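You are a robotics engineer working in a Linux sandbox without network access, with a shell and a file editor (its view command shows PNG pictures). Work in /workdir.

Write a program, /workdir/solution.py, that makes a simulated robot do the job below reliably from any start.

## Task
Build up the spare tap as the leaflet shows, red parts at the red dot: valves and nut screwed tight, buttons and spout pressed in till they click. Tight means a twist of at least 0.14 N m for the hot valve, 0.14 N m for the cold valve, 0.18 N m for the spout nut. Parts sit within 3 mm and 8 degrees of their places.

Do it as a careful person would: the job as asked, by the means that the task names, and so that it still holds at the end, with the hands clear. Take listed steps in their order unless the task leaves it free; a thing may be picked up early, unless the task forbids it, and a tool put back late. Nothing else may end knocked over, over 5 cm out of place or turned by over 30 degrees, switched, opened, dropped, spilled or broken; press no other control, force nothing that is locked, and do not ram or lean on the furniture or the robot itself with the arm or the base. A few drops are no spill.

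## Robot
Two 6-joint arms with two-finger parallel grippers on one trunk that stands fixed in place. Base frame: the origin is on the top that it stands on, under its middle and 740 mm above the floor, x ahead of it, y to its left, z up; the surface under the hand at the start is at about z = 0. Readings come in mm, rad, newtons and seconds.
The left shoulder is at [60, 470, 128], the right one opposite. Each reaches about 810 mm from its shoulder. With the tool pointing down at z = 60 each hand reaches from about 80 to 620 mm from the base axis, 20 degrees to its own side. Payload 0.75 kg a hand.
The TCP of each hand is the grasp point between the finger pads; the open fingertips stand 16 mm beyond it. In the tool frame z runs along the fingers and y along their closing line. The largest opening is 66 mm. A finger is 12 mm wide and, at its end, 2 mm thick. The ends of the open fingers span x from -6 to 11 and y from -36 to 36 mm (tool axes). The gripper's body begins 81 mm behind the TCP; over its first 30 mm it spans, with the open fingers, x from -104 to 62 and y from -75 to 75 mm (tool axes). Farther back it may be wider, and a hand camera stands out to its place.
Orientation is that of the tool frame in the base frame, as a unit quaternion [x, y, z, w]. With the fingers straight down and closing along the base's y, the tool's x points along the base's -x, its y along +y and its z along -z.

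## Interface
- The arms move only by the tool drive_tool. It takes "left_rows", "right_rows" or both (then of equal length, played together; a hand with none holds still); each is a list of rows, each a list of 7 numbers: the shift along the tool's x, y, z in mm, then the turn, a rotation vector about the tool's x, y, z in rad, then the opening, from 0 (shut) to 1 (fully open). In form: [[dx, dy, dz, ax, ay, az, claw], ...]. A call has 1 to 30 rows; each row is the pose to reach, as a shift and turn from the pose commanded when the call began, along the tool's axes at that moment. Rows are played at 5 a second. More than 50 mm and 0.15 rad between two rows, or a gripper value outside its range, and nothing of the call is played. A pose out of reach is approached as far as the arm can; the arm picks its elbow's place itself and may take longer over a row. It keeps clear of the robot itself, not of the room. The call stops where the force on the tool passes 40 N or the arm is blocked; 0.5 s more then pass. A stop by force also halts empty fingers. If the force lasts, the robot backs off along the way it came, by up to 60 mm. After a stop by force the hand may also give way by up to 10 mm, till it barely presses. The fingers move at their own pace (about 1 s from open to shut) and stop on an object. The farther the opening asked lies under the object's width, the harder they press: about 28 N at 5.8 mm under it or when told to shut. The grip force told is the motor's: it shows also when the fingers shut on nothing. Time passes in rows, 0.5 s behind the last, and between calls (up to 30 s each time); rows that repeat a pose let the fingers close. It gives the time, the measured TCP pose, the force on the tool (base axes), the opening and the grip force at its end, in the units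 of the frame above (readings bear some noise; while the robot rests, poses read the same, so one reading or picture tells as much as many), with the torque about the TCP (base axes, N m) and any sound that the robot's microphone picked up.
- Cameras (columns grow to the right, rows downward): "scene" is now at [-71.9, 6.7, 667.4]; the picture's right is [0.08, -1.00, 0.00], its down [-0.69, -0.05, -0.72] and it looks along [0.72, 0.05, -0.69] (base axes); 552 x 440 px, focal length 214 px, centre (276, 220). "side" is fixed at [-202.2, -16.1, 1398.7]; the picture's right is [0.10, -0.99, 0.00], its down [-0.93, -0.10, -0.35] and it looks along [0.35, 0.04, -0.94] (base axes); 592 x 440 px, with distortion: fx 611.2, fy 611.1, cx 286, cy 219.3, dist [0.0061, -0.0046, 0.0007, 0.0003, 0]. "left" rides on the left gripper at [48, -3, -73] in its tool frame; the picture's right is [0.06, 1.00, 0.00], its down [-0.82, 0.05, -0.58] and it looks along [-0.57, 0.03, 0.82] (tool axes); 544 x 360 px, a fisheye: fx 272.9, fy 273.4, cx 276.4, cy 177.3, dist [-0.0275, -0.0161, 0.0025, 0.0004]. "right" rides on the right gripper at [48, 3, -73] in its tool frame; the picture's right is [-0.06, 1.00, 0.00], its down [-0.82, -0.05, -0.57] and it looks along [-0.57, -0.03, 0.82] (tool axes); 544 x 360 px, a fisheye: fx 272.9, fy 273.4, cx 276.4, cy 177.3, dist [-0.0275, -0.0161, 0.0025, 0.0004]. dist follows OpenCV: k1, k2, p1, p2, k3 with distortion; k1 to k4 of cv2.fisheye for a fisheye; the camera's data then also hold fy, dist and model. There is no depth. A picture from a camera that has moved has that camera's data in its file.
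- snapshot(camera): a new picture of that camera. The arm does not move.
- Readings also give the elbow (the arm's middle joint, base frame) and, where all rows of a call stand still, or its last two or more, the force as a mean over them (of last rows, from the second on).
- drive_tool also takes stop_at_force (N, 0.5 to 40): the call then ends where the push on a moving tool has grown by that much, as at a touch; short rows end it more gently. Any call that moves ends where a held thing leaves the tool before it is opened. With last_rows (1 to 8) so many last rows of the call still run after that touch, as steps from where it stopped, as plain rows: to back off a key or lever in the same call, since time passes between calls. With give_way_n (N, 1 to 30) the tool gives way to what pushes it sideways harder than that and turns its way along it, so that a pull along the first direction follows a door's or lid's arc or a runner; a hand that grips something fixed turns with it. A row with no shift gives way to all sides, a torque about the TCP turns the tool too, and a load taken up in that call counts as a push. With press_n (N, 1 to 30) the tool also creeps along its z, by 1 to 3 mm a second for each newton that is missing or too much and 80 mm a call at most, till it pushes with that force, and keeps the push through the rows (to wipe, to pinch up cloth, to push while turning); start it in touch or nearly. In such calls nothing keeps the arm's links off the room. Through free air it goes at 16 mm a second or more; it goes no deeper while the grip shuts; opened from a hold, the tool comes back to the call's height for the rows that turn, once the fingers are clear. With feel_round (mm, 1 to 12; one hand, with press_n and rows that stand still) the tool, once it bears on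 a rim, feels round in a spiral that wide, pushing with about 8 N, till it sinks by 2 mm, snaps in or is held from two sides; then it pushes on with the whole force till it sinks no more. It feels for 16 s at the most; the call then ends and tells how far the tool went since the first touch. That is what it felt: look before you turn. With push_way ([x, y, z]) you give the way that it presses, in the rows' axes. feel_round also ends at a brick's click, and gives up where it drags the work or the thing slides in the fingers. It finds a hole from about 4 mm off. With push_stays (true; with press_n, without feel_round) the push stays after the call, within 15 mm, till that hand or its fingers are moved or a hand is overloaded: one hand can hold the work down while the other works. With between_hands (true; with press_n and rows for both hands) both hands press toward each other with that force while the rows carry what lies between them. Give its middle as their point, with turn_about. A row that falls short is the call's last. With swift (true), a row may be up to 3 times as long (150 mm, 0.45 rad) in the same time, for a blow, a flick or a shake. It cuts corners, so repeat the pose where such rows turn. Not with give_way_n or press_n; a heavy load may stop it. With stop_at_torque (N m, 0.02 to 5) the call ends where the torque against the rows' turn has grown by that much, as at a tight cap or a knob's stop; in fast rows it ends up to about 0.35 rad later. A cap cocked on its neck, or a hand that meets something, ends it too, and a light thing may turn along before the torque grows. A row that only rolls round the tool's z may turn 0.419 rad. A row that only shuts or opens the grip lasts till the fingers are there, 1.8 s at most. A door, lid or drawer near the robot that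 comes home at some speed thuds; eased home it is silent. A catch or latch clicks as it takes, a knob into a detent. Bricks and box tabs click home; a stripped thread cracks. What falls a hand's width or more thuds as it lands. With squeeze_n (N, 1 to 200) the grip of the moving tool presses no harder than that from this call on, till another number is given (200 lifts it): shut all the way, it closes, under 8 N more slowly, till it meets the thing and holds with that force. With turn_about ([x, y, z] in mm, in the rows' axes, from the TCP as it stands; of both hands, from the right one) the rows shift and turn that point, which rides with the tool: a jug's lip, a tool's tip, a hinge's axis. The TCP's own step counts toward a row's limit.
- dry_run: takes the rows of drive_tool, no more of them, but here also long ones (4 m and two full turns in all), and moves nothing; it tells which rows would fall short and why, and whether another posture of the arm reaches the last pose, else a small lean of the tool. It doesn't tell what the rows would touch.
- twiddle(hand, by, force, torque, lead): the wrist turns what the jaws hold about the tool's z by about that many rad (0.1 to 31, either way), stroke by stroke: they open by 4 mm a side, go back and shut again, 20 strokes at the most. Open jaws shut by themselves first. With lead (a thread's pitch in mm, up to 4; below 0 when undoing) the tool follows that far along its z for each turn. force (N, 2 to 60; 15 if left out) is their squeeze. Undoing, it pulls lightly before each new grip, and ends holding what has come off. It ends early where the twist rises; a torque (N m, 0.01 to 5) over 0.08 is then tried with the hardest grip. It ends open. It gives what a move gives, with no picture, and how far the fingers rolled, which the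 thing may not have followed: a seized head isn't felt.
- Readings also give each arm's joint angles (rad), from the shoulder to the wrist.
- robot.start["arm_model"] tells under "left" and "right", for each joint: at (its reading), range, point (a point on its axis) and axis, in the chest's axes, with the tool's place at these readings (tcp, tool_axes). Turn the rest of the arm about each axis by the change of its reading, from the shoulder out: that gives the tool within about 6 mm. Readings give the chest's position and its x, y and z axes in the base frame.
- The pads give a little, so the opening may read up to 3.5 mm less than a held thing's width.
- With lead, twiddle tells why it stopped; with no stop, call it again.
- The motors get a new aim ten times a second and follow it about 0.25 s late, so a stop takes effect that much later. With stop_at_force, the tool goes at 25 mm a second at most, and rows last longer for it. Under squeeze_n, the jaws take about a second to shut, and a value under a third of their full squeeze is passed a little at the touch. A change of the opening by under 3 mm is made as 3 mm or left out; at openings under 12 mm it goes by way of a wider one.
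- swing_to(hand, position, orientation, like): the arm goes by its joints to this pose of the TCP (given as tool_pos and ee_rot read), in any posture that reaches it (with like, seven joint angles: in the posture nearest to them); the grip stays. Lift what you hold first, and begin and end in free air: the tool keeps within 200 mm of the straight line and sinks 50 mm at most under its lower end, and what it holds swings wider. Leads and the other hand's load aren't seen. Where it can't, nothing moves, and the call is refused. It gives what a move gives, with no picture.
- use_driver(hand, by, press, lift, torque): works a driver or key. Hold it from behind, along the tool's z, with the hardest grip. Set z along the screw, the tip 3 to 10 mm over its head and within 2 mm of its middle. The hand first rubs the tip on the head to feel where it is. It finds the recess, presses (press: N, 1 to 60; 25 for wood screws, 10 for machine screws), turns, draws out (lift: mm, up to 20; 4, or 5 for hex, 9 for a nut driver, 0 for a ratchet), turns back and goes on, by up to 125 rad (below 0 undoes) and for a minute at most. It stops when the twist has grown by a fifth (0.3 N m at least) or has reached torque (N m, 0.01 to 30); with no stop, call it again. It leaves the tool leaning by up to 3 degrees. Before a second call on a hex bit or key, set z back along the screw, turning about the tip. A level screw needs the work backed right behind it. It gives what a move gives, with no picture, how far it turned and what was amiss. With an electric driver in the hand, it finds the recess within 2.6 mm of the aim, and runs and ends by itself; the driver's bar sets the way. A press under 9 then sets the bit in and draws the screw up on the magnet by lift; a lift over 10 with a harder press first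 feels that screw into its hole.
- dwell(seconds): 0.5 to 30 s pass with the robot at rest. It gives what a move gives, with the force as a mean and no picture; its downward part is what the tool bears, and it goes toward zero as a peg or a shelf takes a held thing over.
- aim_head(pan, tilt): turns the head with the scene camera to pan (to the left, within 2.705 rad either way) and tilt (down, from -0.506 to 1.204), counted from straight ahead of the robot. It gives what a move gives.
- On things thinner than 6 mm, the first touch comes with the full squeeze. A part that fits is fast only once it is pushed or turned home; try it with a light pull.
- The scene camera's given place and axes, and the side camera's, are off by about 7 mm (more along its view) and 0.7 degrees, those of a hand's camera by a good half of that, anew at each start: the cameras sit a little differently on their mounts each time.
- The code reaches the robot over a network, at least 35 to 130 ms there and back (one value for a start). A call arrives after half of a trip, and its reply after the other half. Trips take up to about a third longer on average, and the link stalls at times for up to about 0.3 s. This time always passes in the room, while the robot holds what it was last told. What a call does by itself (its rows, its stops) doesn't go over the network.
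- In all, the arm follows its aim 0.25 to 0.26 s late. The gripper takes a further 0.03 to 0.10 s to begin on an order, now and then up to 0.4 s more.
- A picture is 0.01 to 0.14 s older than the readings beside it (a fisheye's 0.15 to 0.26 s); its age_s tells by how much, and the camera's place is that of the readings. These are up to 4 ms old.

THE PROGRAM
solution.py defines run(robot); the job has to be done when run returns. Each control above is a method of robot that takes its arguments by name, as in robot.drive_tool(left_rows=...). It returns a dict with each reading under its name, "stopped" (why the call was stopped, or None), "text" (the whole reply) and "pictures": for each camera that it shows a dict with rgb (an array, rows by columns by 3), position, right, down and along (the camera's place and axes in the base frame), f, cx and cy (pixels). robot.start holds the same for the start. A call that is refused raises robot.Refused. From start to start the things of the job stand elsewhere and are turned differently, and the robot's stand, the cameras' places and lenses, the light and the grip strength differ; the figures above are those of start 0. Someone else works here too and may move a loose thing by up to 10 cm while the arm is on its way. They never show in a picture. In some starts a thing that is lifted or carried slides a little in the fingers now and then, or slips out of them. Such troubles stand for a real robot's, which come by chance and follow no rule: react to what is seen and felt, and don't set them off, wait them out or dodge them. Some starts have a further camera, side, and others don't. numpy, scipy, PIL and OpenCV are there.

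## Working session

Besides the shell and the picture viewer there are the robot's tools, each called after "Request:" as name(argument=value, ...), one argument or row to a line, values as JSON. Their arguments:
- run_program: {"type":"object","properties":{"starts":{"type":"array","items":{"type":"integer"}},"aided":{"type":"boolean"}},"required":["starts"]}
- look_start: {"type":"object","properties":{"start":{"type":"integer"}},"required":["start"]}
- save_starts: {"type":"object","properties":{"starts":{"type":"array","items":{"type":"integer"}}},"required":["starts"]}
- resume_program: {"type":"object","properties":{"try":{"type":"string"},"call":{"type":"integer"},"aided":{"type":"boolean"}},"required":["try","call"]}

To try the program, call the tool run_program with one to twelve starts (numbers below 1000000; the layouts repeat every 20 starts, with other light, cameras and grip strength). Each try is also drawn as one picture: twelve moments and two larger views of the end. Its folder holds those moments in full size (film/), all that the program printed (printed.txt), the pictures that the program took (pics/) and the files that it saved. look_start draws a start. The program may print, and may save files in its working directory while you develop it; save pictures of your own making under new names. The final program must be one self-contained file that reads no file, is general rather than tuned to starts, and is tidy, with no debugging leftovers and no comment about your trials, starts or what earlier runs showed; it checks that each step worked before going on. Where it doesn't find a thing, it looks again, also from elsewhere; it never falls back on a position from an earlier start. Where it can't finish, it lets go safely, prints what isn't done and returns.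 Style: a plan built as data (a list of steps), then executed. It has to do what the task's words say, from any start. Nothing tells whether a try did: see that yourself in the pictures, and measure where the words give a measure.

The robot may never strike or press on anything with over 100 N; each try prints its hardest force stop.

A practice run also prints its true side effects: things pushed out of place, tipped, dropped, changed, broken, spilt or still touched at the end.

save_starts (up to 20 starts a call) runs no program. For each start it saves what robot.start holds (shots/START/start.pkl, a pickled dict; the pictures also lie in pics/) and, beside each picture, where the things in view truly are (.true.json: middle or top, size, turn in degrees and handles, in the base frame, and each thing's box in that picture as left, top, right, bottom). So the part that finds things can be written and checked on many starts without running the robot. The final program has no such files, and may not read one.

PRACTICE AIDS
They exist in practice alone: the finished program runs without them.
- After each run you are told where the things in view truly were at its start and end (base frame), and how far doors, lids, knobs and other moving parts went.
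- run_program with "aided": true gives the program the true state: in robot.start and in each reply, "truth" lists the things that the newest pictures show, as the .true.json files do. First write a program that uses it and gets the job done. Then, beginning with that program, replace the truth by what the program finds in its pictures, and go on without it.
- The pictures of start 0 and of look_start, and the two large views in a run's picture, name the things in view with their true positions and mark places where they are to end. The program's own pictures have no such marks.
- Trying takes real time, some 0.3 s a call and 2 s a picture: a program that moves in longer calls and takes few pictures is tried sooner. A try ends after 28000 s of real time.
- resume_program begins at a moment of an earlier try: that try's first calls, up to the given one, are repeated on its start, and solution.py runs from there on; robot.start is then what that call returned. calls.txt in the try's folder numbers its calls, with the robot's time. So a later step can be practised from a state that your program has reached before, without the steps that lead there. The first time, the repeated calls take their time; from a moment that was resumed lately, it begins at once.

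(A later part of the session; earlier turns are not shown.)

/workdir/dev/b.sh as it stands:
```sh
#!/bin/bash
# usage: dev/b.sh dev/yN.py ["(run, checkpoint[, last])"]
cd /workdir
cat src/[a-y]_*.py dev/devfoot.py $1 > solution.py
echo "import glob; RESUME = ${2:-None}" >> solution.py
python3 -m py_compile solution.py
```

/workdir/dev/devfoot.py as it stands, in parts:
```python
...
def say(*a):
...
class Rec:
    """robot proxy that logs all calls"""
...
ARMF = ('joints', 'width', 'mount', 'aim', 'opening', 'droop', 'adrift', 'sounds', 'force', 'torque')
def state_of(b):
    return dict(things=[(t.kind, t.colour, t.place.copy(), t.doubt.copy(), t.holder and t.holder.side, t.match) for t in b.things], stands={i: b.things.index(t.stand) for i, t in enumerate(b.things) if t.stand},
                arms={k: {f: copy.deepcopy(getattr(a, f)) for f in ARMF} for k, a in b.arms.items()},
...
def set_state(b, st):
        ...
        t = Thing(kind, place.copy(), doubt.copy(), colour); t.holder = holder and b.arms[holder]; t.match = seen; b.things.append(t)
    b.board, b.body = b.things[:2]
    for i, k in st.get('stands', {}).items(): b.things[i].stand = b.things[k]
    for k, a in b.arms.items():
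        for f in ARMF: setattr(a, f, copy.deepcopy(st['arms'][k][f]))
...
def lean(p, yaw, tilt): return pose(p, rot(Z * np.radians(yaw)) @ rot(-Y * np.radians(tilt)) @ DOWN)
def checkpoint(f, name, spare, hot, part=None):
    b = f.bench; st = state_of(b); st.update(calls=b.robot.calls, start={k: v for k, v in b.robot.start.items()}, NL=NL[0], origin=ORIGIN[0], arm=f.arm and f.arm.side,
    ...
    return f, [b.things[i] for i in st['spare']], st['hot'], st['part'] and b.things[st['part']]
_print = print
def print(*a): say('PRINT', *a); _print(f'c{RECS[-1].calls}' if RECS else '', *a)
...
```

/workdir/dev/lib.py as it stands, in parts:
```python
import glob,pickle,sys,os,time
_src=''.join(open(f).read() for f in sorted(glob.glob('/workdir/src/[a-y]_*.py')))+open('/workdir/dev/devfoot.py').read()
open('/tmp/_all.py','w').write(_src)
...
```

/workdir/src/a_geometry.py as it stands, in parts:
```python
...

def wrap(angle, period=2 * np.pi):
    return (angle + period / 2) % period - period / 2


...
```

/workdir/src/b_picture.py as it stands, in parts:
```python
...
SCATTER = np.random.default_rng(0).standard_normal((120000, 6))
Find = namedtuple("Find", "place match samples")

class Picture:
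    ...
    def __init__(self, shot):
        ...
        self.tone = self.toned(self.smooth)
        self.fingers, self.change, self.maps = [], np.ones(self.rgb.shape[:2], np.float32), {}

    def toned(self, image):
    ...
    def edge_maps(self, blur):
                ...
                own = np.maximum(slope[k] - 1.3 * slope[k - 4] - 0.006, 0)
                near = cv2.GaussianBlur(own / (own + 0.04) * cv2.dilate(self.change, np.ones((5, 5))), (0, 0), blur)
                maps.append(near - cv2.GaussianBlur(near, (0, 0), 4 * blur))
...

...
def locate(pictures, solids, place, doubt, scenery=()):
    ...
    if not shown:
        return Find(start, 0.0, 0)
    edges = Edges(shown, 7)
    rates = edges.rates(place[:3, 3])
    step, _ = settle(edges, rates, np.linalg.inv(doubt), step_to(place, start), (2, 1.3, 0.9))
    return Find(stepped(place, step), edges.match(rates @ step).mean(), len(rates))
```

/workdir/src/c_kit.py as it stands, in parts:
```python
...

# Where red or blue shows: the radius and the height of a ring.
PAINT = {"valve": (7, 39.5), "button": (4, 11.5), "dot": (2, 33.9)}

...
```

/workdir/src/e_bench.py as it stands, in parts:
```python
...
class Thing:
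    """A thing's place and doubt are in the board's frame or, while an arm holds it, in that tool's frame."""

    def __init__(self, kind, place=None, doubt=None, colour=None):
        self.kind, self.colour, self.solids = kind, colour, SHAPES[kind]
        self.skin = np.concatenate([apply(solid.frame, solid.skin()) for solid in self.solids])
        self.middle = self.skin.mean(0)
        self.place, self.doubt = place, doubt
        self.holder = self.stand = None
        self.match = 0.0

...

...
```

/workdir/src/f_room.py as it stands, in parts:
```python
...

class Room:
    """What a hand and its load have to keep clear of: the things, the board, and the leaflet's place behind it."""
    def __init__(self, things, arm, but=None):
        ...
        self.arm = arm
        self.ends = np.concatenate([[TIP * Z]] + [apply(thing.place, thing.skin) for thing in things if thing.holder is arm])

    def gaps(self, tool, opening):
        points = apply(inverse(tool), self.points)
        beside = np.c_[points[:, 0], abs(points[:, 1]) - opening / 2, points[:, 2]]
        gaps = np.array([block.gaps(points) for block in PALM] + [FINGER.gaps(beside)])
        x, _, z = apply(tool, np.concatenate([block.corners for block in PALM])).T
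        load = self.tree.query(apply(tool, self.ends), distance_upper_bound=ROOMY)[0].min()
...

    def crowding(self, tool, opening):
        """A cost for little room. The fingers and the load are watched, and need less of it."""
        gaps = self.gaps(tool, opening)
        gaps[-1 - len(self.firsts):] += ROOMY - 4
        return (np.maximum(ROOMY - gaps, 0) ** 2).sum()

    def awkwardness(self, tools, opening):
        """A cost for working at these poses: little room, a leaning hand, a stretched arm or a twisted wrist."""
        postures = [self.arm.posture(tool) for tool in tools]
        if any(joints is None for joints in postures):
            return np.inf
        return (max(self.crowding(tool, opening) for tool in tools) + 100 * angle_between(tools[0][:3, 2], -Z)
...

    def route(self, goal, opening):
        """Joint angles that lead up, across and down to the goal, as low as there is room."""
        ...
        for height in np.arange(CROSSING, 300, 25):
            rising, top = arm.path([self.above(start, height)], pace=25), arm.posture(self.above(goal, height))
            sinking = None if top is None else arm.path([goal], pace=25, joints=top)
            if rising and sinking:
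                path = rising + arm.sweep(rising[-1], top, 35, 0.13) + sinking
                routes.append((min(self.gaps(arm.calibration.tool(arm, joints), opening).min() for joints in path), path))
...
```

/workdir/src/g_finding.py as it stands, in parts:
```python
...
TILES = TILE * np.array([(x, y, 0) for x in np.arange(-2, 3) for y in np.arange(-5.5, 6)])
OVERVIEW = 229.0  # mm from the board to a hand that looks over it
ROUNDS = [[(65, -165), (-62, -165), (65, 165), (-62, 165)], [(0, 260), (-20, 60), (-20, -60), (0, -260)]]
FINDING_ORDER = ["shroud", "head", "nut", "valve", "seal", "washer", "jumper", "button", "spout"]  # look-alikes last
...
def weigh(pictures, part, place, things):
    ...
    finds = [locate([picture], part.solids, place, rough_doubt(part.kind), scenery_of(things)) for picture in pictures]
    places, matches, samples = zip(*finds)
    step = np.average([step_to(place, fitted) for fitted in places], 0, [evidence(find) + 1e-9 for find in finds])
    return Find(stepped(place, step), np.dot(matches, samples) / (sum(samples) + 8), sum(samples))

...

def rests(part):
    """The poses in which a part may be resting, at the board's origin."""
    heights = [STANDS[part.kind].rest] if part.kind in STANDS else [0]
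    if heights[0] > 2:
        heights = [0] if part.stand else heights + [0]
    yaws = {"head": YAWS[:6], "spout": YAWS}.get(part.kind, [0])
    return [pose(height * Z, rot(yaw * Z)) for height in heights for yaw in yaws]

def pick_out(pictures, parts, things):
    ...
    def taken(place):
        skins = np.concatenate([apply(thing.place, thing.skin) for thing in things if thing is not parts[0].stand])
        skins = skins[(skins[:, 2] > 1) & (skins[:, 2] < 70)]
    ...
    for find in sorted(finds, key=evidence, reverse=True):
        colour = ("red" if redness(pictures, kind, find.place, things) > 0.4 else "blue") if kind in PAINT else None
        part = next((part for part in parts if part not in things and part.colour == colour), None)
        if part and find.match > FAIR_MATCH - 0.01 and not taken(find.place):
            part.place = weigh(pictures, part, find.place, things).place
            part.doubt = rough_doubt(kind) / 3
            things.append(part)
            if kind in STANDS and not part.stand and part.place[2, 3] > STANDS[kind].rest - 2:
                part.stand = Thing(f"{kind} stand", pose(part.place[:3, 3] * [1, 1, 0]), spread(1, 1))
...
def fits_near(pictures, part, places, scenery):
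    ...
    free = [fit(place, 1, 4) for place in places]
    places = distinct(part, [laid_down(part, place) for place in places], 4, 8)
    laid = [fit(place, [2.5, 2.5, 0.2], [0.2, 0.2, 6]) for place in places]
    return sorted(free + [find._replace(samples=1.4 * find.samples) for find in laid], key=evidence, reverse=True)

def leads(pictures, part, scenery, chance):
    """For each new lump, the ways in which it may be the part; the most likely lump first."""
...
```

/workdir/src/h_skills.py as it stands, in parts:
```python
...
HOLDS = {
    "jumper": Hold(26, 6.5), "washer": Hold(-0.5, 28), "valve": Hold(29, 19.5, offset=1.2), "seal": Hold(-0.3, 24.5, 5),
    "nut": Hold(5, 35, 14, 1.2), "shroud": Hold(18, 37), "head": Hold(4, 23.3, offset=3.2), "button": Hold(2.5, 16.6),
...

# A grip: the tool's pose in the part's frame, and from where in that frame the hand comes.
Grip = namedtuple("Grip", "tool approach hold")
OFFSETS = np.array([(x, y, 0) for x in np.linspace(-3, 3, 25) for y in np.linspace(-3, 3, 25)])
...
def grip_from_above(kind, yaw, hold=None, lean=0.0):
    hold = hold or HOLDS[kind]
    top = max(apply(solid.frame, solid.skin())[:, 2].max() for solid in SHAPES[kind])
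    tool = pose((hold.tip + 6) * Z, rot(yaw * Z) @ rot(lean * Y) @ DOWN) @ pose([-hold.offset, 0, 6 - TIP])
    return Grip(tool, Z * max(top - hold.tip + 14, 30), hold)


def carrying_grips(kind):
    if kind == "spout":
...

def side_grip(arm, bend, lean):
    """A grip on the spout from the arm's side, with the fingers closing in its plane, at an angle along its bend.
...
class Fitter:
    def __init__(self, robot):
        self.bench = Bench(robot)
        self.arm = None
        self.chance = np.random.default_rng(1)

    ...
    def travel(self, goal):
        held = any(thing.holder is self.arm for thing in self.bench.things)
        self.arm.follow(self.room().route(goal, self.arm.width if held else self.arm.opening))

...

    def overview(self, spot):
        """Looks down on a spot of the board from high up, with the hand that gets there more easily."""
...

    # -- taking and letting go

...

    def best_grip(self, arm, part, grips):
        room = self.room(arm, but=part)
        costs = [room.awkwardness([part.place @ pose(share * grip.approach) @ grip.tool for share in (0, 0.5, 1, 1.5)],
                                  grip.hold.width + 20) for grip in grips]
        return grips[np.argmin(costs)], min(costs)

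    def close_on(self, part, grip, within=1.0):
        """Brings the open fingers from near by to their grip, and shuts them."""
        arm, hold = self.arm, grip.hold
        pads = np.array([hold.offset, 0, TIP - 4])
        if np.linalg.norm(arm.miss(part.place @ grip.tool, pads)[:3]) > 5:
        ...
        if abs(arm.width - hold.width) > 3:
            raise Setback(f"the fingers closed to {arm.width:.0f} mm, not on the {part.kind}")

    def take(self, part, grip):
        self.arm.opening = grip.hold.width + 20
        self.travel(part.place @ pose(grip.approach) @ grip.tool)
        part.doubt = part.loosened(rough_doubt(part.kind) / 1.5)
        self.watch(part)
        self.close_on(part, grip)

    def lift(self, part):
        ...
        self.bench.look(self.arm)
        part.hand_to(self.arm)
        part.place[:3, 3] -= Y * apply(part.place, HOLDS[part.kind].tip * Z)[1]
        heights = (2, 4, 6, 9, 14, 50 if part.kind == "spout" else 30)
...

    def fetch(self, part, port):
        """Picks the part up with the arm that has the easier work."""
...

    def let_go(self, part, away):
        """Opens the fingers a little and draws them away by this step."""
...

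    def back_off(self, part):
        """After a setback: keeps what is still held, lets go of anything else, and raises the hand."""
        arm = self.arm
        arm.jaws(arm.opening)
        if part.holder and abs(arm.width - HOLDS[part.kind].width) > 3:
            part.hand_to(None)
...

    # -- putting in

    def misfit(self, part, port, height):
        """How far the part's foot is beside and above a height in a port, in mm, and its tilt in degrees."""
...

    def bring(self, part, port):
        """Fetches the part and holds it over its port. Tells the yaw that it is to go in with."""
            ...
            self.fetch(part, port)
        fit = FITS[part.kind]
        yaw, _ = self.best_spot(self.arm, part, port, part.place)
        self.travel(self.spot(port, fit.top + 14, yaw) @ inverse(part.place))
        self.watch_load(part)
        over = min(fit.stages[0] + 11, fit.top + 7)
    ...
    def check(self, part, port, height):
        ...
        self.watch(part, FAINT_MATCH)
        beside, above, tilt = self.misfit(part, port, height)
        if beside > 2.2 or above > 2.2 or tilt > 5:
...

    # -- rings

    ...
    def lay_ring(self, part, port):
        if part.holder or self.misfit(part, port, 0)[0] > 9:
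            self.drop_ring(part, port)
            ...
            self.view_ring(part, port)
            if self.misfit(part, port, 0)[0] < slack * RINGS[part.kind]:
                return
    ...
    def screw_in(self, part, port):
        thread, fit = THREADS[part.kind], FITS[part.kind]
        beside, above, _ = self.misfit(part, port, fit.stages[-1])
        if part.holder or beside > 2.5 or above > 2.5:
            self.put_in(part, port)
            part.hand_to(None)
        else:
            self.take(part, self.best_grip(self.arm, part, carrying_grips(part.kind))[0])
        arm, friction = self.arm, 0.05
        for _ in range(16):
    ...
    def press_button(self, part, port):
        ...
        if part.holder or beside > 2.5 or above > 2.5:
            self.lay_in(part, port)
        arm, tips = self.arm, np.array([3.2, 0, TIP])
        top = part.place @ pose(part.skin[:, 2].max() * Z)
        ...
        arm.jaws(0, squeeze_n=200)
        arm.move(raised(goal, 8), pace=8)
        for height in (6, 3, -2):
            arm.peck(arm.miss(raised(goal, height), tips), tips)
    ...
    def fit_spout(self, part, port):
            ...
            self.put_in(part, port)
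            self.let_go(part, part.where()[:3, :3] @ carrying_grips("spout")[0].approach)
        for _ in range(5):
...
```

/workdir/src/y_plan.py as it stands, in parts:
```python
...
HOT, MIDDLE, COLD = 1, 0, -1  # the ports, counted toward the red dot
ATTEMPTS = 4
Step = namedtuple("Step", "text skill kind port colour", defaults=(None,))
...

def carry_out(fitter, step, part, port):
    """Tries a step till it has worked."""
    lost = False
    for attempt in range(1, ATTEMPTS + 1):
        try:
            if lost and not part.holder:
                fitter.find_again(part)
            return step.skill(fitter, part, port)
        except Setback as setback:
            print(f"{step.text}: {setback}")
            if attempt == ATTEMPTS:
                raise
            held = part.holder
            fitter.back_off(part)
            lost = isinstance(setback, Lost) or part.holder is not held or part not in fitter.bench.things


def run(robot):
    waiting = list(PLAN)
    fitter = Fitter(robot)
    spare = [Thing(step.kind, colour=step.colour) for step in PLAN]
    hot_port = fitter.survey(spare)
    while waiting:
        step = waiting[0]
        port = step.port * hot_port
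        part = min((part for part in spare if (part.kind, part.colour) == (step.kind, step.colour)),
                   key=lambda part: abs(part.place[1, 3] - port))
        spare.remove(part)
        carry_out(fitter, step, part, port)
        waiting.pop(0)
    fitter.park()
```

```bash
cd /workdir && export OMP_NUM_THREADS=1 OPENBLAS_NUM_THREADS=1 && rm -rf dev/old4 && cp -r src dev/old4 && python3 - <<'E'
import sys; sys.path.insert(0,'dev')
from ed import edit
edit('src/a_geometry.py',[("def wrap(",'''def tilt_of(place):
    return angle_between(place[:3, 2], Z)


def wrap(''')])
edit('src/b_picture.py',[('"place match samples"','"place match samples doubt"'),
("Find(start, 0.0, 0)","Find(start, 0.0, 0, doubt)"),
("    step, _ = settle(edges, rates, np.linalg.inv(doubt), step_to(place, start), (2, 1.3, 0.9))\n    return Find(stepped(place, step), edges.match(rates @ step).mean(), len(rates))",
 "    step, known = settle(edges, rates, np.linalg.inv(doubt), step_to(place, start), (2, 1.3, 0.9))\n    return Find(stepped(place, step), edges.match(rates @ step).mean(), len(rates), np.linalg.inv(known))"),
("            maps = []\n","            maps, weight = [], 0.3 + 0.7 * cv2.dilate(self.change, np.ones((5, 5)))\n"),
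("own / (own + 0.04) * cv2.dilate(self.change, np.ones((5, 5)))","weight * own / (own + 0.04)")])
edit('src/e_bench.py',[("        self.holder = self.stand = None\n","        self.holder = self.stand = self.home = None\n"),
('''in that tool's frame."""

    def __init__(self, kind''','''in that tool's frame.
    Its home is where it was last picked up."""

    def __init__(self, kind''')])
edit('src/g_finding.py',[("places, matches, samples = zip(*finds)","places, matches, samples, _ = zip(*finds)"),
("/ (sum(samples) + 8), sum(samples))","/ (sum(samples) + 8), sum(samples), rough_doubt(part.kind) / 3)"),
("""            part.place = weigh(pictures, part, find.place, things).place
            part.doubt = rough_doubt(kind) / 3
""","""            part.place = part.home = weigh(pictures, part, find.place, things).place
            part.doubt = find.doubt
"""),
("if kind in STANDS and not part.stand and part.place","if kind in STANDS and part.place"),
("for thing in things if thing is not parts[0].stand])","for thing in things])"),
(("    heights = [STANDS[part.kind].rest]","    yaws = {"),"    rest = STANDS[part.kind].rest if part.kind in STANDS else 0\n"),
("for height in heights for yaw in yaws]","for height in ([rest, 0] if rest > 2 else [rest]) for yaw in yaws]"),
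("ROUNDS = [[(65, -165), (-62, -165), (65, 165), (-62, 165)], [(0, 260), (-20, 60), (-20, -60), (0, -260)]]",
 "ROUND = np.array([(x, side * y, 0) for side in (1, -1) for x, y in ((-20, 60), (65, 165), (-62, 165), (0, 260))])"),
("OVERVIEW = 229.0  # mm from the board to a hand that looks over it","OVERVIEW, CLOSE_UP = 229.0, 60.0  # mm from what is looked at to the hand"),
(("def leads(",None),'''def leads(pictures, part, seat, scenery, chance):
    """Lists of places at which the part may be: each in a new lump, at its seat or at its home; the best list first."""
    lumps = new_lumps(pictures, scenery, np.linalg.norm(np.ptp(part.skin, axis=0)) + 10)
    found = []
    for places in [[part.home], [seat], *(distinct(part, filling_places(part, lump, chance), 8, 24) for lump in lumps)]:
        finds = fits_near(pictures, part, places, scenery)
        total, count = novelty(pictures, apply(finds[0].place, part.skin), scenery)
        new = 0.8 if places[0] is part.home else total.sum() / (count.sum() + 1)
        if new > 0.25:
            found.append((evidence(finds[0]) * new ** 2, [find.place for find in finds] + places))
    return [places for _, places in sorted(found, key=lambda lead: -lead[0])]
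'''),
("""        colour = ("red" if redness(pictures, kind, find.place, things) > 0.4 else "blue") if kind in PAINT else None
""","""        colour = colour_at(pictures, kind, find.place, things)
"""),
("def rests(",'''def colour_at(pictures, kind, place, things):
    if kind in PAINT:
        return "red" if redness(pictures, kind, place, things) > 0.4 else "blue"


def rests('''),
("    places = distinct(part, [laid_down(part, place) for place in places], 4, 8)\n","    places = distinct(part, [laid_down(part, place) for place in places if apply(place, part.skin)[:, 2].min() < 12], 4, 8)\n"),
])
edit('src/f_room.py',[("class Room:",'''def hand_gaps(points, opening):
    """How far points of the tool's frame are from each block of the palm and, last, from the fingers."""
    beside = np.c_[points[:, 0], abs(points[:, 1]) - opening / 2, points[:, 2]]
    return np.array([block.gaps(points) for block in PALM] + [FINGER.gaps(beside)])


def fingertips(opening):
    return np.array([(x, side * (opening / 2 + 2), TIP) for x in (-3, 9.5) for side in (1, -1)])


class Room:'''),
("""        points = apply(inverse(tool), self.points)
        beside = np.c_[points[:, 0], abs(points[:, 1]) - opening / 2, points[:, 2]]
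        gaps = np.array([block.gaps(points) for block in PALM] + [FINGER.gaps(beside)])
""","        gaps = hand_gaps(apply(inverse(tool), self.points), opening)\n"),
("""        self.ends = np.concatenate([[TIP * Z]] + [apply(thing.place, thing.skin) for thing in things if thing.holder is arm])""",
"""        self.ends = np.concatenate([fingertips(0), *(apply(thing.place, thing.skin) for thing in things if thing.holder is arm)])"""),
(("    def crowding(","    def awkwardness("),'''    def crowding(self, tool, opening):
        """A cost for little room. The fingers and the load are watched, and need less of it."""
        palm, watched = np.split(self.gaps(tool, opening), [-1 - len(self.firsts)])
        return (np.maximum(np.r_[ROOMY - palm, 4 - watched], 0) ** 2).sum() + 200 * max(4 - palm.min(), 0)

    def snags(self, tool, width, opening):
        """How many points of things the fingers meet as they close."""
        points = apply(inverse(tool), self.points)
        return (hand_gaps(points, np.clip(2 * abs(points[:, 1]), width, opening))[-1] < 0.7).sum()

''')])
edit('src/h_skills.py',[('"washer": Hold(-0.5, 28)','"washer": Hold(-3, 28)'),('Hold(-0.3, 24.5, 5)','Hold(-3, 24.5, 5)'),
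('''# A grip: the tool's pose in the part's frame, and from where in that frame the hand comes.
Grip = namedtuple("Grip", "tool approach hold")''','''# A grip: the tool's pose in the part's frame, from where in that frame the hand comes, how much
# wider than the part it opens, and how much worse than the usual one the grip is.
Grip = namedtuple("Grip", "tool approach hold spare cost", defaults=(20, 0))
HEAD_BY_ITS_ENDS = Hold(7, 56.5)
CRAMPED = 300  # the cost of a grip from which on the part is better moved first'''),
(("def carrying_grips(","def side_grip("),'''def grounded(part, grips):
    """Those grips that can come straight down on the part as it lies, raised so that the fingertips clear the ground."""
    heights, up = apply(part.place, part.skin)[:, 2], part.place[2, :3]
    on_stand = part.stand and np.linalg.norm((part.place - part.stand.place)[:2, 3]) < 4
    for grip in grips:
        for spare in (20, 9):
            tips = apply(part.place @ grip.tool, fingertips(grip.hold.width + spare))[:, 2].min()
            rise = max(heights.min() - (4 if on_stand else 0.5) - tips, 0)
            if rise < 5 and up @ grip.tool[:3, 2] < -0.6:
                yield Grip(pose(rise * up) @ grip.tool, up * max(heights.max() - tips + 14, 30), grip.hold, spare,
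                           grip.cost + 6 * rise ** 2 + 4 * (20 - spare))


def carrying_grips(part):
    kind = part.kind
    if kind == "spout":
        tool = pose(HOLDS[kind].tip * Z, rot(np.pi * Z) @ rot(-np.radians(20) * Y) @ DOWN) @ pose([-2, 0, -5])
        return [Grip(tool, 45 * X, HOLDS[kind])]
    leans, yaws = (0, 0.3) if kind in ("jumper", "shroud", "button") else (0,), YAWS[3::6] if kind == "head" else YAWS
    return list(grounded(part, [grip_from_above(kind, yaw, lean=lean) for lean in leans for yaw in yaws]))


def turning_grips(part):
    """Grips from all sides. The nearer they come to the usual ones, the more upright the part can be set down."""
    hold, yaws = (HEAD_BY_ITS_ENDS, YAWS[::6]) if part.kind == "head" else (None, heading(part.place[2]) + YAWS)
    return list(grounded(part, [grip_from_above(part.kind, yaw, hold, lean)._replace(cost=300 * abs(lean))
                                for lean in np.radians(np.arange(-180, 180, 10)) for yaw in yaws]))


'''),
("""    top = max(apply(solid.frame, solid.skin())[:, 2].max() for solid in SHAPES[kind])
""",""),("Z * max(top - hold.tip + 14, 30)","Z * max(SKINS[kind][:, 2].max() - hold.tip + 14, 30)"),
("        self.arm = None\n","        self.arm, self.first_round = None, []\n"),
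("""        self.arm.follow(self.room().route(goal, self.arm.width if held else self.arm.opening))""",
"""        self.arm.follow(self.room().route(goal, *((self.arm.width, 18) if held else (self.arm.opening, 30))))"""),
(("    def overview(","    # -- taking and letting go"),'''    def hover(self, spot, height, yaws):
        """Brings the hand that gets there more easily to where it looks down on a spot. Tells whether one did."""
        choices = []
        for arm in self.bench.arms.values():
            room = self.room(arm)
            for rank, yaw in enumerate(yaws):
                tool = pose(spot, rot(yaw * arm.leftward * Z)) @ pose([-25, 0, height], DOWN)
                cost = room.awkwardness([tool], FULL_OPENING) + 12 * rank - arm.leftward * spot[1] / 2
                choices.append((cost + 20 * (arm is not self.arm), arm, tool))
        cost, arm, tool = min(choices, key=lambda choice: choice[0])
        if cost < np.inf:
            self.use(arm)
            arm.opening = FULL_OPENING
            self.travel(tool)
        return cost < np.inf

    def look_round(self):
        side = self.arm.leftward if self.arm else -1
        sightings = [self.bench.look(self.arm) for spot in ROUND * [1, side, 1] if self.hover(spot, OVERVIEW, (0, -0.4))]
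        pictures = [sighting.picture for sighting in sightings if sighting.match > FAIR_MATCH]
        if not pictures:
            raise Setback("the hands' pictures don't show the board")
        return pictures

    def survey(self, parts):
        """Finds all parts, and the port with the red dot."""
        things, pictures = self.bench.things, self.first_round
        for arm in self.bench.arms.values():
            self.bench.look(arm, Picture(self.bench.robot.start["pictures"][arm.side]))
        for _ in range(3):
            pictures[:] = self.look_round()
            for kind in FINDING_ORDER:
                missing = [part for part in parts if part.kind == kind and part not in things]
                if missing:
                    pick_out(pictures, missing, things)
            if all(part in things for part in parts):
                left, right = (redness(pictures, "dot", self.spot(side * DOT_Y), things) for side in (1, -1))
                return np.sign(left - right) * PORT_Y
        raise Setback("no sight of the " + ", ".join(sorted({part.kind for part in parts if part not in things})))

    def inspect(self, part, places):
        """Looks closely, from two sides, where a part may be. Tells the best fit near these places."""
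        things, pictures = self.bench.things, []
        part.place = places[0]
        top = np.r_[apply(part.place, part.middle)[:2], apply(part.place, part.skin)[:, 2].max()]
        for yaws in ((0.5, 0.1, 0.9), (-1.1, -0.7, -1.5)):
            things.append(part)
            try:
                there = self.hover(top, CLOSE_UP, yaws)
            finally:
                things.remove(part)
            pictures += [self.bench.look(self.arm).picture] if there else []
        return fits_near(pictures, part, places, scenery_of(things))[0]

    def find_again(self, part, port):
        things = self.bench.things
        if part in things:
            things.remove(part)
        pictures = self.look_round()
        for picture in pictures:
            picture.compare(min(self.first_round, key=lambda first: np.linalg.norm(first.eye - picture.eye)))
            discount(picture, [thing for thing in things if thing.kind not in FIXTURES])
        for places in leads(pictures, part, self.spot(port, FITS[part.kind].stages[-1]), scenery_of(things), self.chance):
            part.place, match, _, doubt = self.inspect(part, places)
            if match > (FAINT_MATCH if self.sits(part, port) else FAIR_MATCH):
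                if part.kind in RINGS and part.place[2, 2] < 0:
                    part.place = part.place @ nudge(np.r_[0, 0, 0, np.pi * X], part.middle)
                part.doubt = 4 * doubt
                return things.append(part)
        raise Lost(f"no sight of the {part.kind}")

'''),
(("    def best_grip(","    def close_on("),'''    def best_grip(self, arm, part, grips):
        def cost(grip):
            tools = [part.place @ pose(share * grip.approach) @ grip.tool for share in (0, 0.5, 1, 1.5)]
            opening = min(grip.hold.width + grip.spare, FULL_OPENING)
            return grip.cost + room.awkwardness(tools, opening) + 200 * room.snags(tools[0], grip.hold.width, opening) ** 0.5

        room = self.room(arm, but=part)
        return min(((grip, cost(grip)) for grip in grips), key=lambda choice: choice[1], default=(None, np.inf))

'''),
("""            raise Setback(f"the fingers closed to""","""            raise Lost(f"the fingers closed to"""),
("""        self.arm.opening = grip.hold.width + 20
""","""        self.arm.opening = min(grip.hold.width + grip.spare, FULL_OPENING)
"""),
("""        self.watch(part)
        self.close_on(part, grip)""","""        self.watch(part, FAINT_MATCH + 0.02)
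        self.close_on(part, grip)"""),
("""        part.hand_to(self.arm)
""","""        part.home = part.place
        part.hand_to(self.arm)
"""),
(("    def fetch(","    def let_go("),'''    def choose_hand(self, part, grips, port=None):
        """The cost, the arm and the grip for the easiest way to take the part and, given a port, to put it in."""
        choices = []
        for arm in self.bench.arms.values():
            grip, cost = self.best_grip(arm, part, grips)
            onward = self.best_spot(arm, part, port, inverse(grip.tool))[1] if cost < np.inf and port is not None else 0
            choices.append((cost + onward, cost if onward < np.inf else onward, arm, grip))
        return min(choices, key=lambda choice: choice[0])[1:]

    def fetch(self, part, port):
        """Picks the part up, ready to be put in. One that lies badly is first stood on a free spot."""
        for _ in range(3):
            choice = usual = self.choose_hand(part, carrying_grips(part), port)
            if usual[0] > CRAMPED:
                choice = min(usual, self.choose_hand(part, turning_grips(part)), key=lambda choice: choice[0])
            cost, arm, grip = choice
            if cost == np.inf:
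                break
            self.use(arm)
            self.take(part, grip)
            self.lift(part)
            if choice is usual:
                return
            self.put_down(part, self.free_spot(part))
            if tilt_of(part.place) > 0.3:
                raise Lost(f"the {part.kind} was set down on its edge")
            part.place, part.doubt = laid_down(part, part.place), 2 * rough_doubt(part.kind)
        raise Lost(f"no hand gets at the {part.kind}")

    def free_spot(self, part):
        """A roomy place on the board for the held part, as upright as the hand can lean."""
        def cost(tool):
            return room.awkwardness([tool, raised(tool, 60)], self.arm.width + 9) + 400 * tilt_of(tool @ part.place)

        room, spots = self.room(), TILES[abs(TILES[:, 1]) < 280] * [0.8, 1, 1]
        merit = np.minimum(room.tree.query(spots + 15 * Z)[0], 55) - 0.05 * np.linalg.norm(spots - self.arm.tool()[:3, 3], axis=1)
        turns = [rot(yaw * Z) @ rot(lean * Y) @ DOWN for yaw in YAWS[::2] for lean in np.radians(np.arange(-56, 57, 7))]
        tools = [pose(spot - turn @ apply(part.place, part.middle), turn) for spot in spots[np.argsort(-merit)[:6]] for turn in turns]
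        return min((raised(tool, 0.7 - room.lowest(tool)) for tool in tools), key=cost) @ part.place

    def put_down(self, part, place):
        self.travel(raised(place, 40) @ inverse(part.place))
        self.watch_load(part)
        self.arm.move(*[raised(place, height) @ inverse(part.place) for height in (6, 3, 0)], pace=8)
        self.let_go(part, 50 * Z)

'''),
(("    def misfit(","    def bring("),'''    def misfit(self, part, port, height=0.0):
        """How far the part's foot is beside and above a height in a port, in mm, and how far it is askew, in degrees."""
        place = inverse(self.spot(port, height)) @ part.where()
        turn = abs(wrap(heading(place[:3, 0]), np.pi / 2)) * (part.kind == "head")
        return np.hypot(*place[:2, 3]), place[2, 3], np.degrees(max(tilt_of(place), turn))

    def sits(self, part, port, height=None, within=3.0):
        """Whether the part is in its port by itself, as deep as it goes unpressed or down to the given height."""
        beside, above, askew = self.misfit(part, port, height or FITS[part.kind].stages[-1])
        return not part.holder and max(beside, above, askew / 2.3) < within and above > -15

'''),
(("        beside, above, tilt = self.misfit(part, port, height)","    # -- rings"),'''        if not self.sits(part, port, height, within=2.2):
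            raise Setback("the {} sits {:.1f} mm beside and {:.1f} mm above its place, {:.0f} degrees askew".format(
                part.kind, *self.misfit(part, port, height)))

    def lay_in(self, part, port):
        if not self.sits(part, port, within=2.2):
            self.put_in(part, port)
            self.let_go(part, grip_from_above(part.kind, 0).approach)
            self.check(part, port, FITS[part.kind].stages[-1])

'''),
("self.misfit(part, port, 0)[0] > 9","self.misfit(part, port)[0] > 9"),("self.misfit(part, port, 0)[0] < slack","self.misfit(part, port)[0] < slack"),
("""        beside, above, _ = self.misfit(part, port, fit.stages[-1])
        if part.holder or beside > 2.5 or above > 2.5:
            self.put_in(part, port)
            part.hand_to(None)
        else:
            self.take(part, self.best_grip(self.arm, part, carrying_grips(part.kind))[0])
""","""        if self.sits(part, port):
            _, arm, grip = self.choose_hand(part, carrying_grips(part))
            self.use(arm)
            self.take(part, grip)
        else:
            self.put_in(part, port)
            part.hand_to(None)
"""),
("""        beside, above, _ = self.misfit(part, port, fit.stages[-1])
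        if part.holder or beside > 2.5 or above > 2.5:
            self.lay_in(part, port)
        arm, tips""","""        self.lay_in(part, port)
        arm, tips"""),
("""        arm.move(raised(goal, 8), pace=8)
""","""        arm.move(raised(goal, 25), raised(goal, 8), pace=8)
"""),
("""        fit = FITS[part.kind]
        beside, above, _ = self.misfit(part, port, fit.stages[-1])
        if part.holder or beside > 3.5 or above > 3.5:
""","""        if not self.sits(part, port, within=3.5):
"""),('carrying_grips("spout")[0].approach','carrying_grips(part)[0].approach'),
])
edit('src/f_room.py',[("def route(self, goal, opening):","def route(self, goal, opening, pace):"),("self.above(start, height)], pace=25)","self.above(start, height)], pace)"),
("arm.path([goal], pace=25, joints=top)","arm.path([goal], pace, top)"),("arm.sweep(rising[-1], top, 35, 0.13)","arm.sweep(rising[-1], top, 1.2 * pace, 0.13)")])
edit('src/c_kit.py',[("\n# Where red or blue","SKINS = {kind: np.concatenate([apply(solid.frame, solid.skin()) for solid in solids]) for kind, solids in SHAPES.items()}\n\n# Where red or blue")])
edit('src/e_bench.py',[("""        self.kind, self.colour, self.solids = kind, colour, SHAPES[kind]
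        self.skin = np.concatenate([apply(solid.frame, solid.skin()) for solid in self.solids])
""","""        self.kind, self.colour, self.solids, self.skin = kind, colour, SHAPES[kind], SKINS[kind]
""")])
edit('src/y_plan.py',[("ATTEMPTS = 4","ATTEMPTS = 7"),(("def carry_out(",None),'''def carry_out(fitter, step, part, port):
    """Tries a step till it has worked."""
    setback = None
    for _ in range(ATTEMPTS):
        try:
            if setback:
                fitter.recover(part, port, isinstance(setback, Lost))
            return step.skill(fitter, part, port)
        except (Setback, fitter.bench.robot.Refused) as error:
            print(f"{step.text}: {error}")
            setback = error
    raise setback


def run(robot):
    fitter, waiting = None, list(PLAN)
    try:
        fitter = Fitter(robot)
        spare = [Thing(step.kind, colour=step.colour) for step in PLAN]
        hot_port = fitter.survey(spare)
        for step in PLAN:
            port = step.port * hot_port
            part = min((part for part in spare if (part.kind, part.colour) == (step.kind, step.colour)),
                       key=lambda part: abs(part.place[1, 3] - port))
            spare.remove(part)
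            carry_out(fitter, step, part, port)
            waiting.remove(step)
    except (Setback, robot.Refused) as error:
        print(f"Giving up: {error}")
    try:
        if fitter:
            fitter.withdraw(after_setback=bool(waiting))
    except (Setback, robot.Refused) as error:
        print(f"The hands aren't clear: {error}")
    print("Not done: " + "; ".join(step.text for step in waiting) if waiting else "The tap is built.")
''')])
edit('src/h_skills.py',[(("    def back_off(","    # -- putting in"),'''    # -- setbacks

    def load(self):
        return next((thing for thing in self.bench.things if thing.holder), None)

    def back_off(self):
        """Keeps what is still held, lets go of anything else, and raises the hand."""
        arm, part = self.arm, self.load()
        arm.jaws(arm.opening)
        if part and abs(arm.width - self.hold.width) > 3:
            part.hand_to(None)
            self.bench.things.remove(part)
        arm.release(0 if self.load() else arm.width + 9)
        room = self.room()
        arm.move(room.above(arm.tool(), max(CROSSING, room.lowest(arm.tool()) + 25)), pace=12)

    def recover(self, part, port, lost):
        self.back_off()
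        if part not in self.bench.things or lost and not part.holder:
            self.find_again(part, port)

    def withdraw(self, after_setback):
        """Puts back what is still held, and takes the hand away from the work."""
        if self.arm:
            if after_setback:
                self.back_off()
            if self.load():
                self.put_down(self.load(), self.load().home)
            self.park()

'''),
("""        held = any(thing.holder is self.arm for thing in self.bench.things)
""",""),("if held else (self.arm.opening, 30)","if self.load() else (self.arm.opening, 30)"),
("        self.arm, self.first_round = None, []\n","        self.arm = self.hold = None\n        self.first_round = []\n"),
("""        arm, hold = self.arm, grip.hold
        pads""","""        arm = self.arm
        self.hold = hold = grip.hold
        pads""")])
E
cat > dev/y1.py <<'E'
def steps(f, spare, hot, first=0, last=99, part=None):
    b = f.bench; _rec = Fitter.recover; count = [0]
    def recover(self, p, port, lost):
        count[0] += 1; checkpoint(f, f'{n}_{count[0]}', spare, hot, p); _rec(self, p, port, lost)
    Fitter.recover = recover
    for n, step in list(enumerate(PLAN))[first:last]:
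        port = step.port * hot
        if part is None:
            checkpoint(f, n, spare, hot)
            part = min((p for p in spare if (p.kind, p.colour) == (step.kind, step.colour)), key=lambda p: abs(p.place[1, 3] - port)); spare.remove(part)
        else:
            def once(f, part, port, skill=step.skill, todo=[1]):
                if todo: todo.pop(); raise Lost('resumed')
                return skill(f, part, port)
            step = step._replace(skill=once)
        say('STEP', n, step.text); FOCUS[0] = part
        carry_out(f, step, part, port); part = None
    checkpoint(f, last, spare, hot); f.withdraw(False); print('done', NL[0], 'looks')
def experiment(robot):
    if RESUME:
        f, spare, hot, part = restore(robot, glob.glob(f'/workdir/runs/{RESUME[0]}*')[0] + f'/ck_{RESUME[1]}.pkl'); FOCUS[0] = part
        return steps(f, spare, hot, int(str(RESUME[1]).split('_')[0]), *(RESUME[2:] or [99]), part=part)
    for t in robot.start.get('truth', []):
        if t['name'] == 'mixer body': ORIGIN[0] = np.array([t['centre'][0] - 37, t['centre'][1], 24.])
    f = Fitter(Rec(robot)); spare = [Thing(step.kind, colour=step.colour) for step in PLAN]
    hot = f.survey(spare); say('SURVEY', hot, [(t.kind, t.place[:3, 3]) for t in spare])
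    steps(f, spare, hot, 0, LAST)
LAST = 99
E
python3 - <<'E'
import sys; sys.path.insert(0,'/workdir/dev')
from ed import edit
edit('dev/devfoot.py',[("def state_of(b):\n    return dict(things","def state_of(b):\n    return dict(homes=[t.home for t in b.things], things"),
("    b.board, b.body = b.things[:2]\n","    b.board, b.body = b.things[:2]\n    for t, h in zip(b.things, st.get('homes') or [t.place for t in b.things]): t.home = h\n"),
(("def checkpoint(","_print = print"),'''def pack(p): return {k: (cv2.imencode('.png', v)[1] if k == 'rgb' else v) for k, v in p.shot.items()}, p.eye
def unpack(shot, eye):
    p = Picture({**shot, 'rgb': cv2.imdecode(shot['rgb'], 1)}); p.eye = eye; return p
_pinit = Picture.__init__
def pinit(self, shot): _pinit(self, shot); self.shot = shot
Picture.__init__ = pinit
traced(Fitter, 'inspect', lambda s, r, part, places: f'{part.kind} at{apply(r.place, part.middle)} tilt{np.degrees(tilt_of(r.place)):.0f} m{r.match:.2f}/{r.samples:.0f} true{true_of(s.bench, part)}')
traced(Fitter, 'choose_hand', lambda s, r, *a: f'{r[0]:.0f} {r[1].side}' + (f' lean{np.degrees(angle_between(r[2].tool[:3, 2], -Z)):.0f} spare{r[2].spare} own{r[2].cost:.0f}' if r[2] else ''))
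traced(Fitter, 'free_spot', lambda s, r, *a: f'{r[:3, 3]} tilt{np.degrees(tilt_of(r)):.0f}')
def checkpoint(f, name, spare, hot, part=None):
    b = f.bench; gone = part is not None and part not in b.things
    if gone: b.things.append(part)
    st = state_of(b); st.update(calls=b.robot.calls, start={k: v for k, v in b.robot.start.items()}, NL=NL[0], origin=ORIGIN[0], arm=f.arm and f.arm.side, hold=f.hold and tuple(f.hold),
        spare=[b.things.index(t) for t in spare], hot=hot, part=b.things.index(part) if part else None, first=[pack(p) for p in f.first_round])
    if gone: b.things.remove(part)
    st['start']['pictures'] = {k: v for k, v in st['start']['pictures'].items() if k != 'side'}
    pickle.dump(st, open(f'ck_{name}.pkl', 'wb')); say('checkpoint', name, 'after call', b.robot.calls)
def restore(robot, path):
    st = pickle.load(open(path, 'rb'))
    f = Fitter(Rec(robot, st['start'])); b = f.bench; set_state(b, st); b.robot.calls = st['calls']; NL[0] = st['NL']; ORIGIN[0] = st['origin']
    f.arm = st['arm'] and b.arms[st['arm']]; f.hold = st.get('hold') and Hold(*st['hold']); f.first_round = [unpack(*p) for p in st.get('first', [])]
    return f, [b.things[i] for i in st['spare']], st['hot'], st['part'] and b.things[st['part']]
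''')])
E
dev/b.sh dev/y1.py; python3 -m pyflakes solution.py 2>/dev/null | head; df -h /workdir | tail -1; du -sh runs
```

```text
/dev/vda        252G  2.9G   79G   4% /
1.4G	runs
```

```bash
cd /workdir && cat > dev/x26.py <<'E'
def tip_over(f, part, goal):
    global tilt_of
    grips = [g._replace(cost=g.cost - 300 * angle_between(g.tool[:3, 2], -Z) + 300 * abs(goal - angle_between(g.tool[:3, 2], -Z))) for g in turning_grips(part)]
    cost, arm, grip = f.choose_hand(part, grips); f.use(arm); f.take(part, grip); f.lift(part)
    keep = tilt_of; tilt_of = lambda p: abs(goal - keep(p))
    try: place = f.free_spot(part)
    finally: tilt_of = keep
    f.put_down(part, place); say('TIPPED', part.kind, np.degrees(tilt_of(part.place)))
def right(f, part, port):
    f.fetch(part, port); print(part.kind, 'FETCHED', true_of(f.bench, part)[1:]); f.put_down(part, f.free_spot(part))
def experiment(robot):
    for t in robot.start.get('truth', []):
        if t['name'] == 'mixer body': ORIGIN[0] = np.array([t['centre'][0] - 37, t['centre'][1], 24.])
    f = Fitter(Rec(robot)); spare = [Thing(step.kind, colour=step.colour) for step in PLAN]
    hot = f.survey(spare); checkpoint(f, 0, spare, hot)
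    key = (round(ORIGIN[0][0] / 50), round(ORIGIN[0][1] / 50)); say('KEY', key)
    for n, times in {(6, 0): [(4, 1), (7, 2)], (5, 0): [(0, 1), (8, 2)], (6, -1): [(12, 2), (5, 1)], (7, 0): [(10, 2), (1, 1)]}[key]:
        part = FOCUS[0] = spare[n]; port = PLAN[n].port * hot; say('STEP', n, part.kind)
        try:
            for k in range(times):
                tip_over(f, part, np.pi if times == 2 else np.pi / 2); checkpoint(f, f'{n}_{k}', spare, hot, part); f.find_again(part, port)
            carry_out(f, PLAN[n]._replace(skill=right), part, port)
        except Setback as e:
            print(part.kind, 'FAILED', e); f.back_off()
            if part.holder: f.arm.release(60); part.hand_to(None)
            if part not in f.bench.things: f.bench.things.append(part)
E
dev/b.sh dev/x26.py
```

```text
(no output)
```

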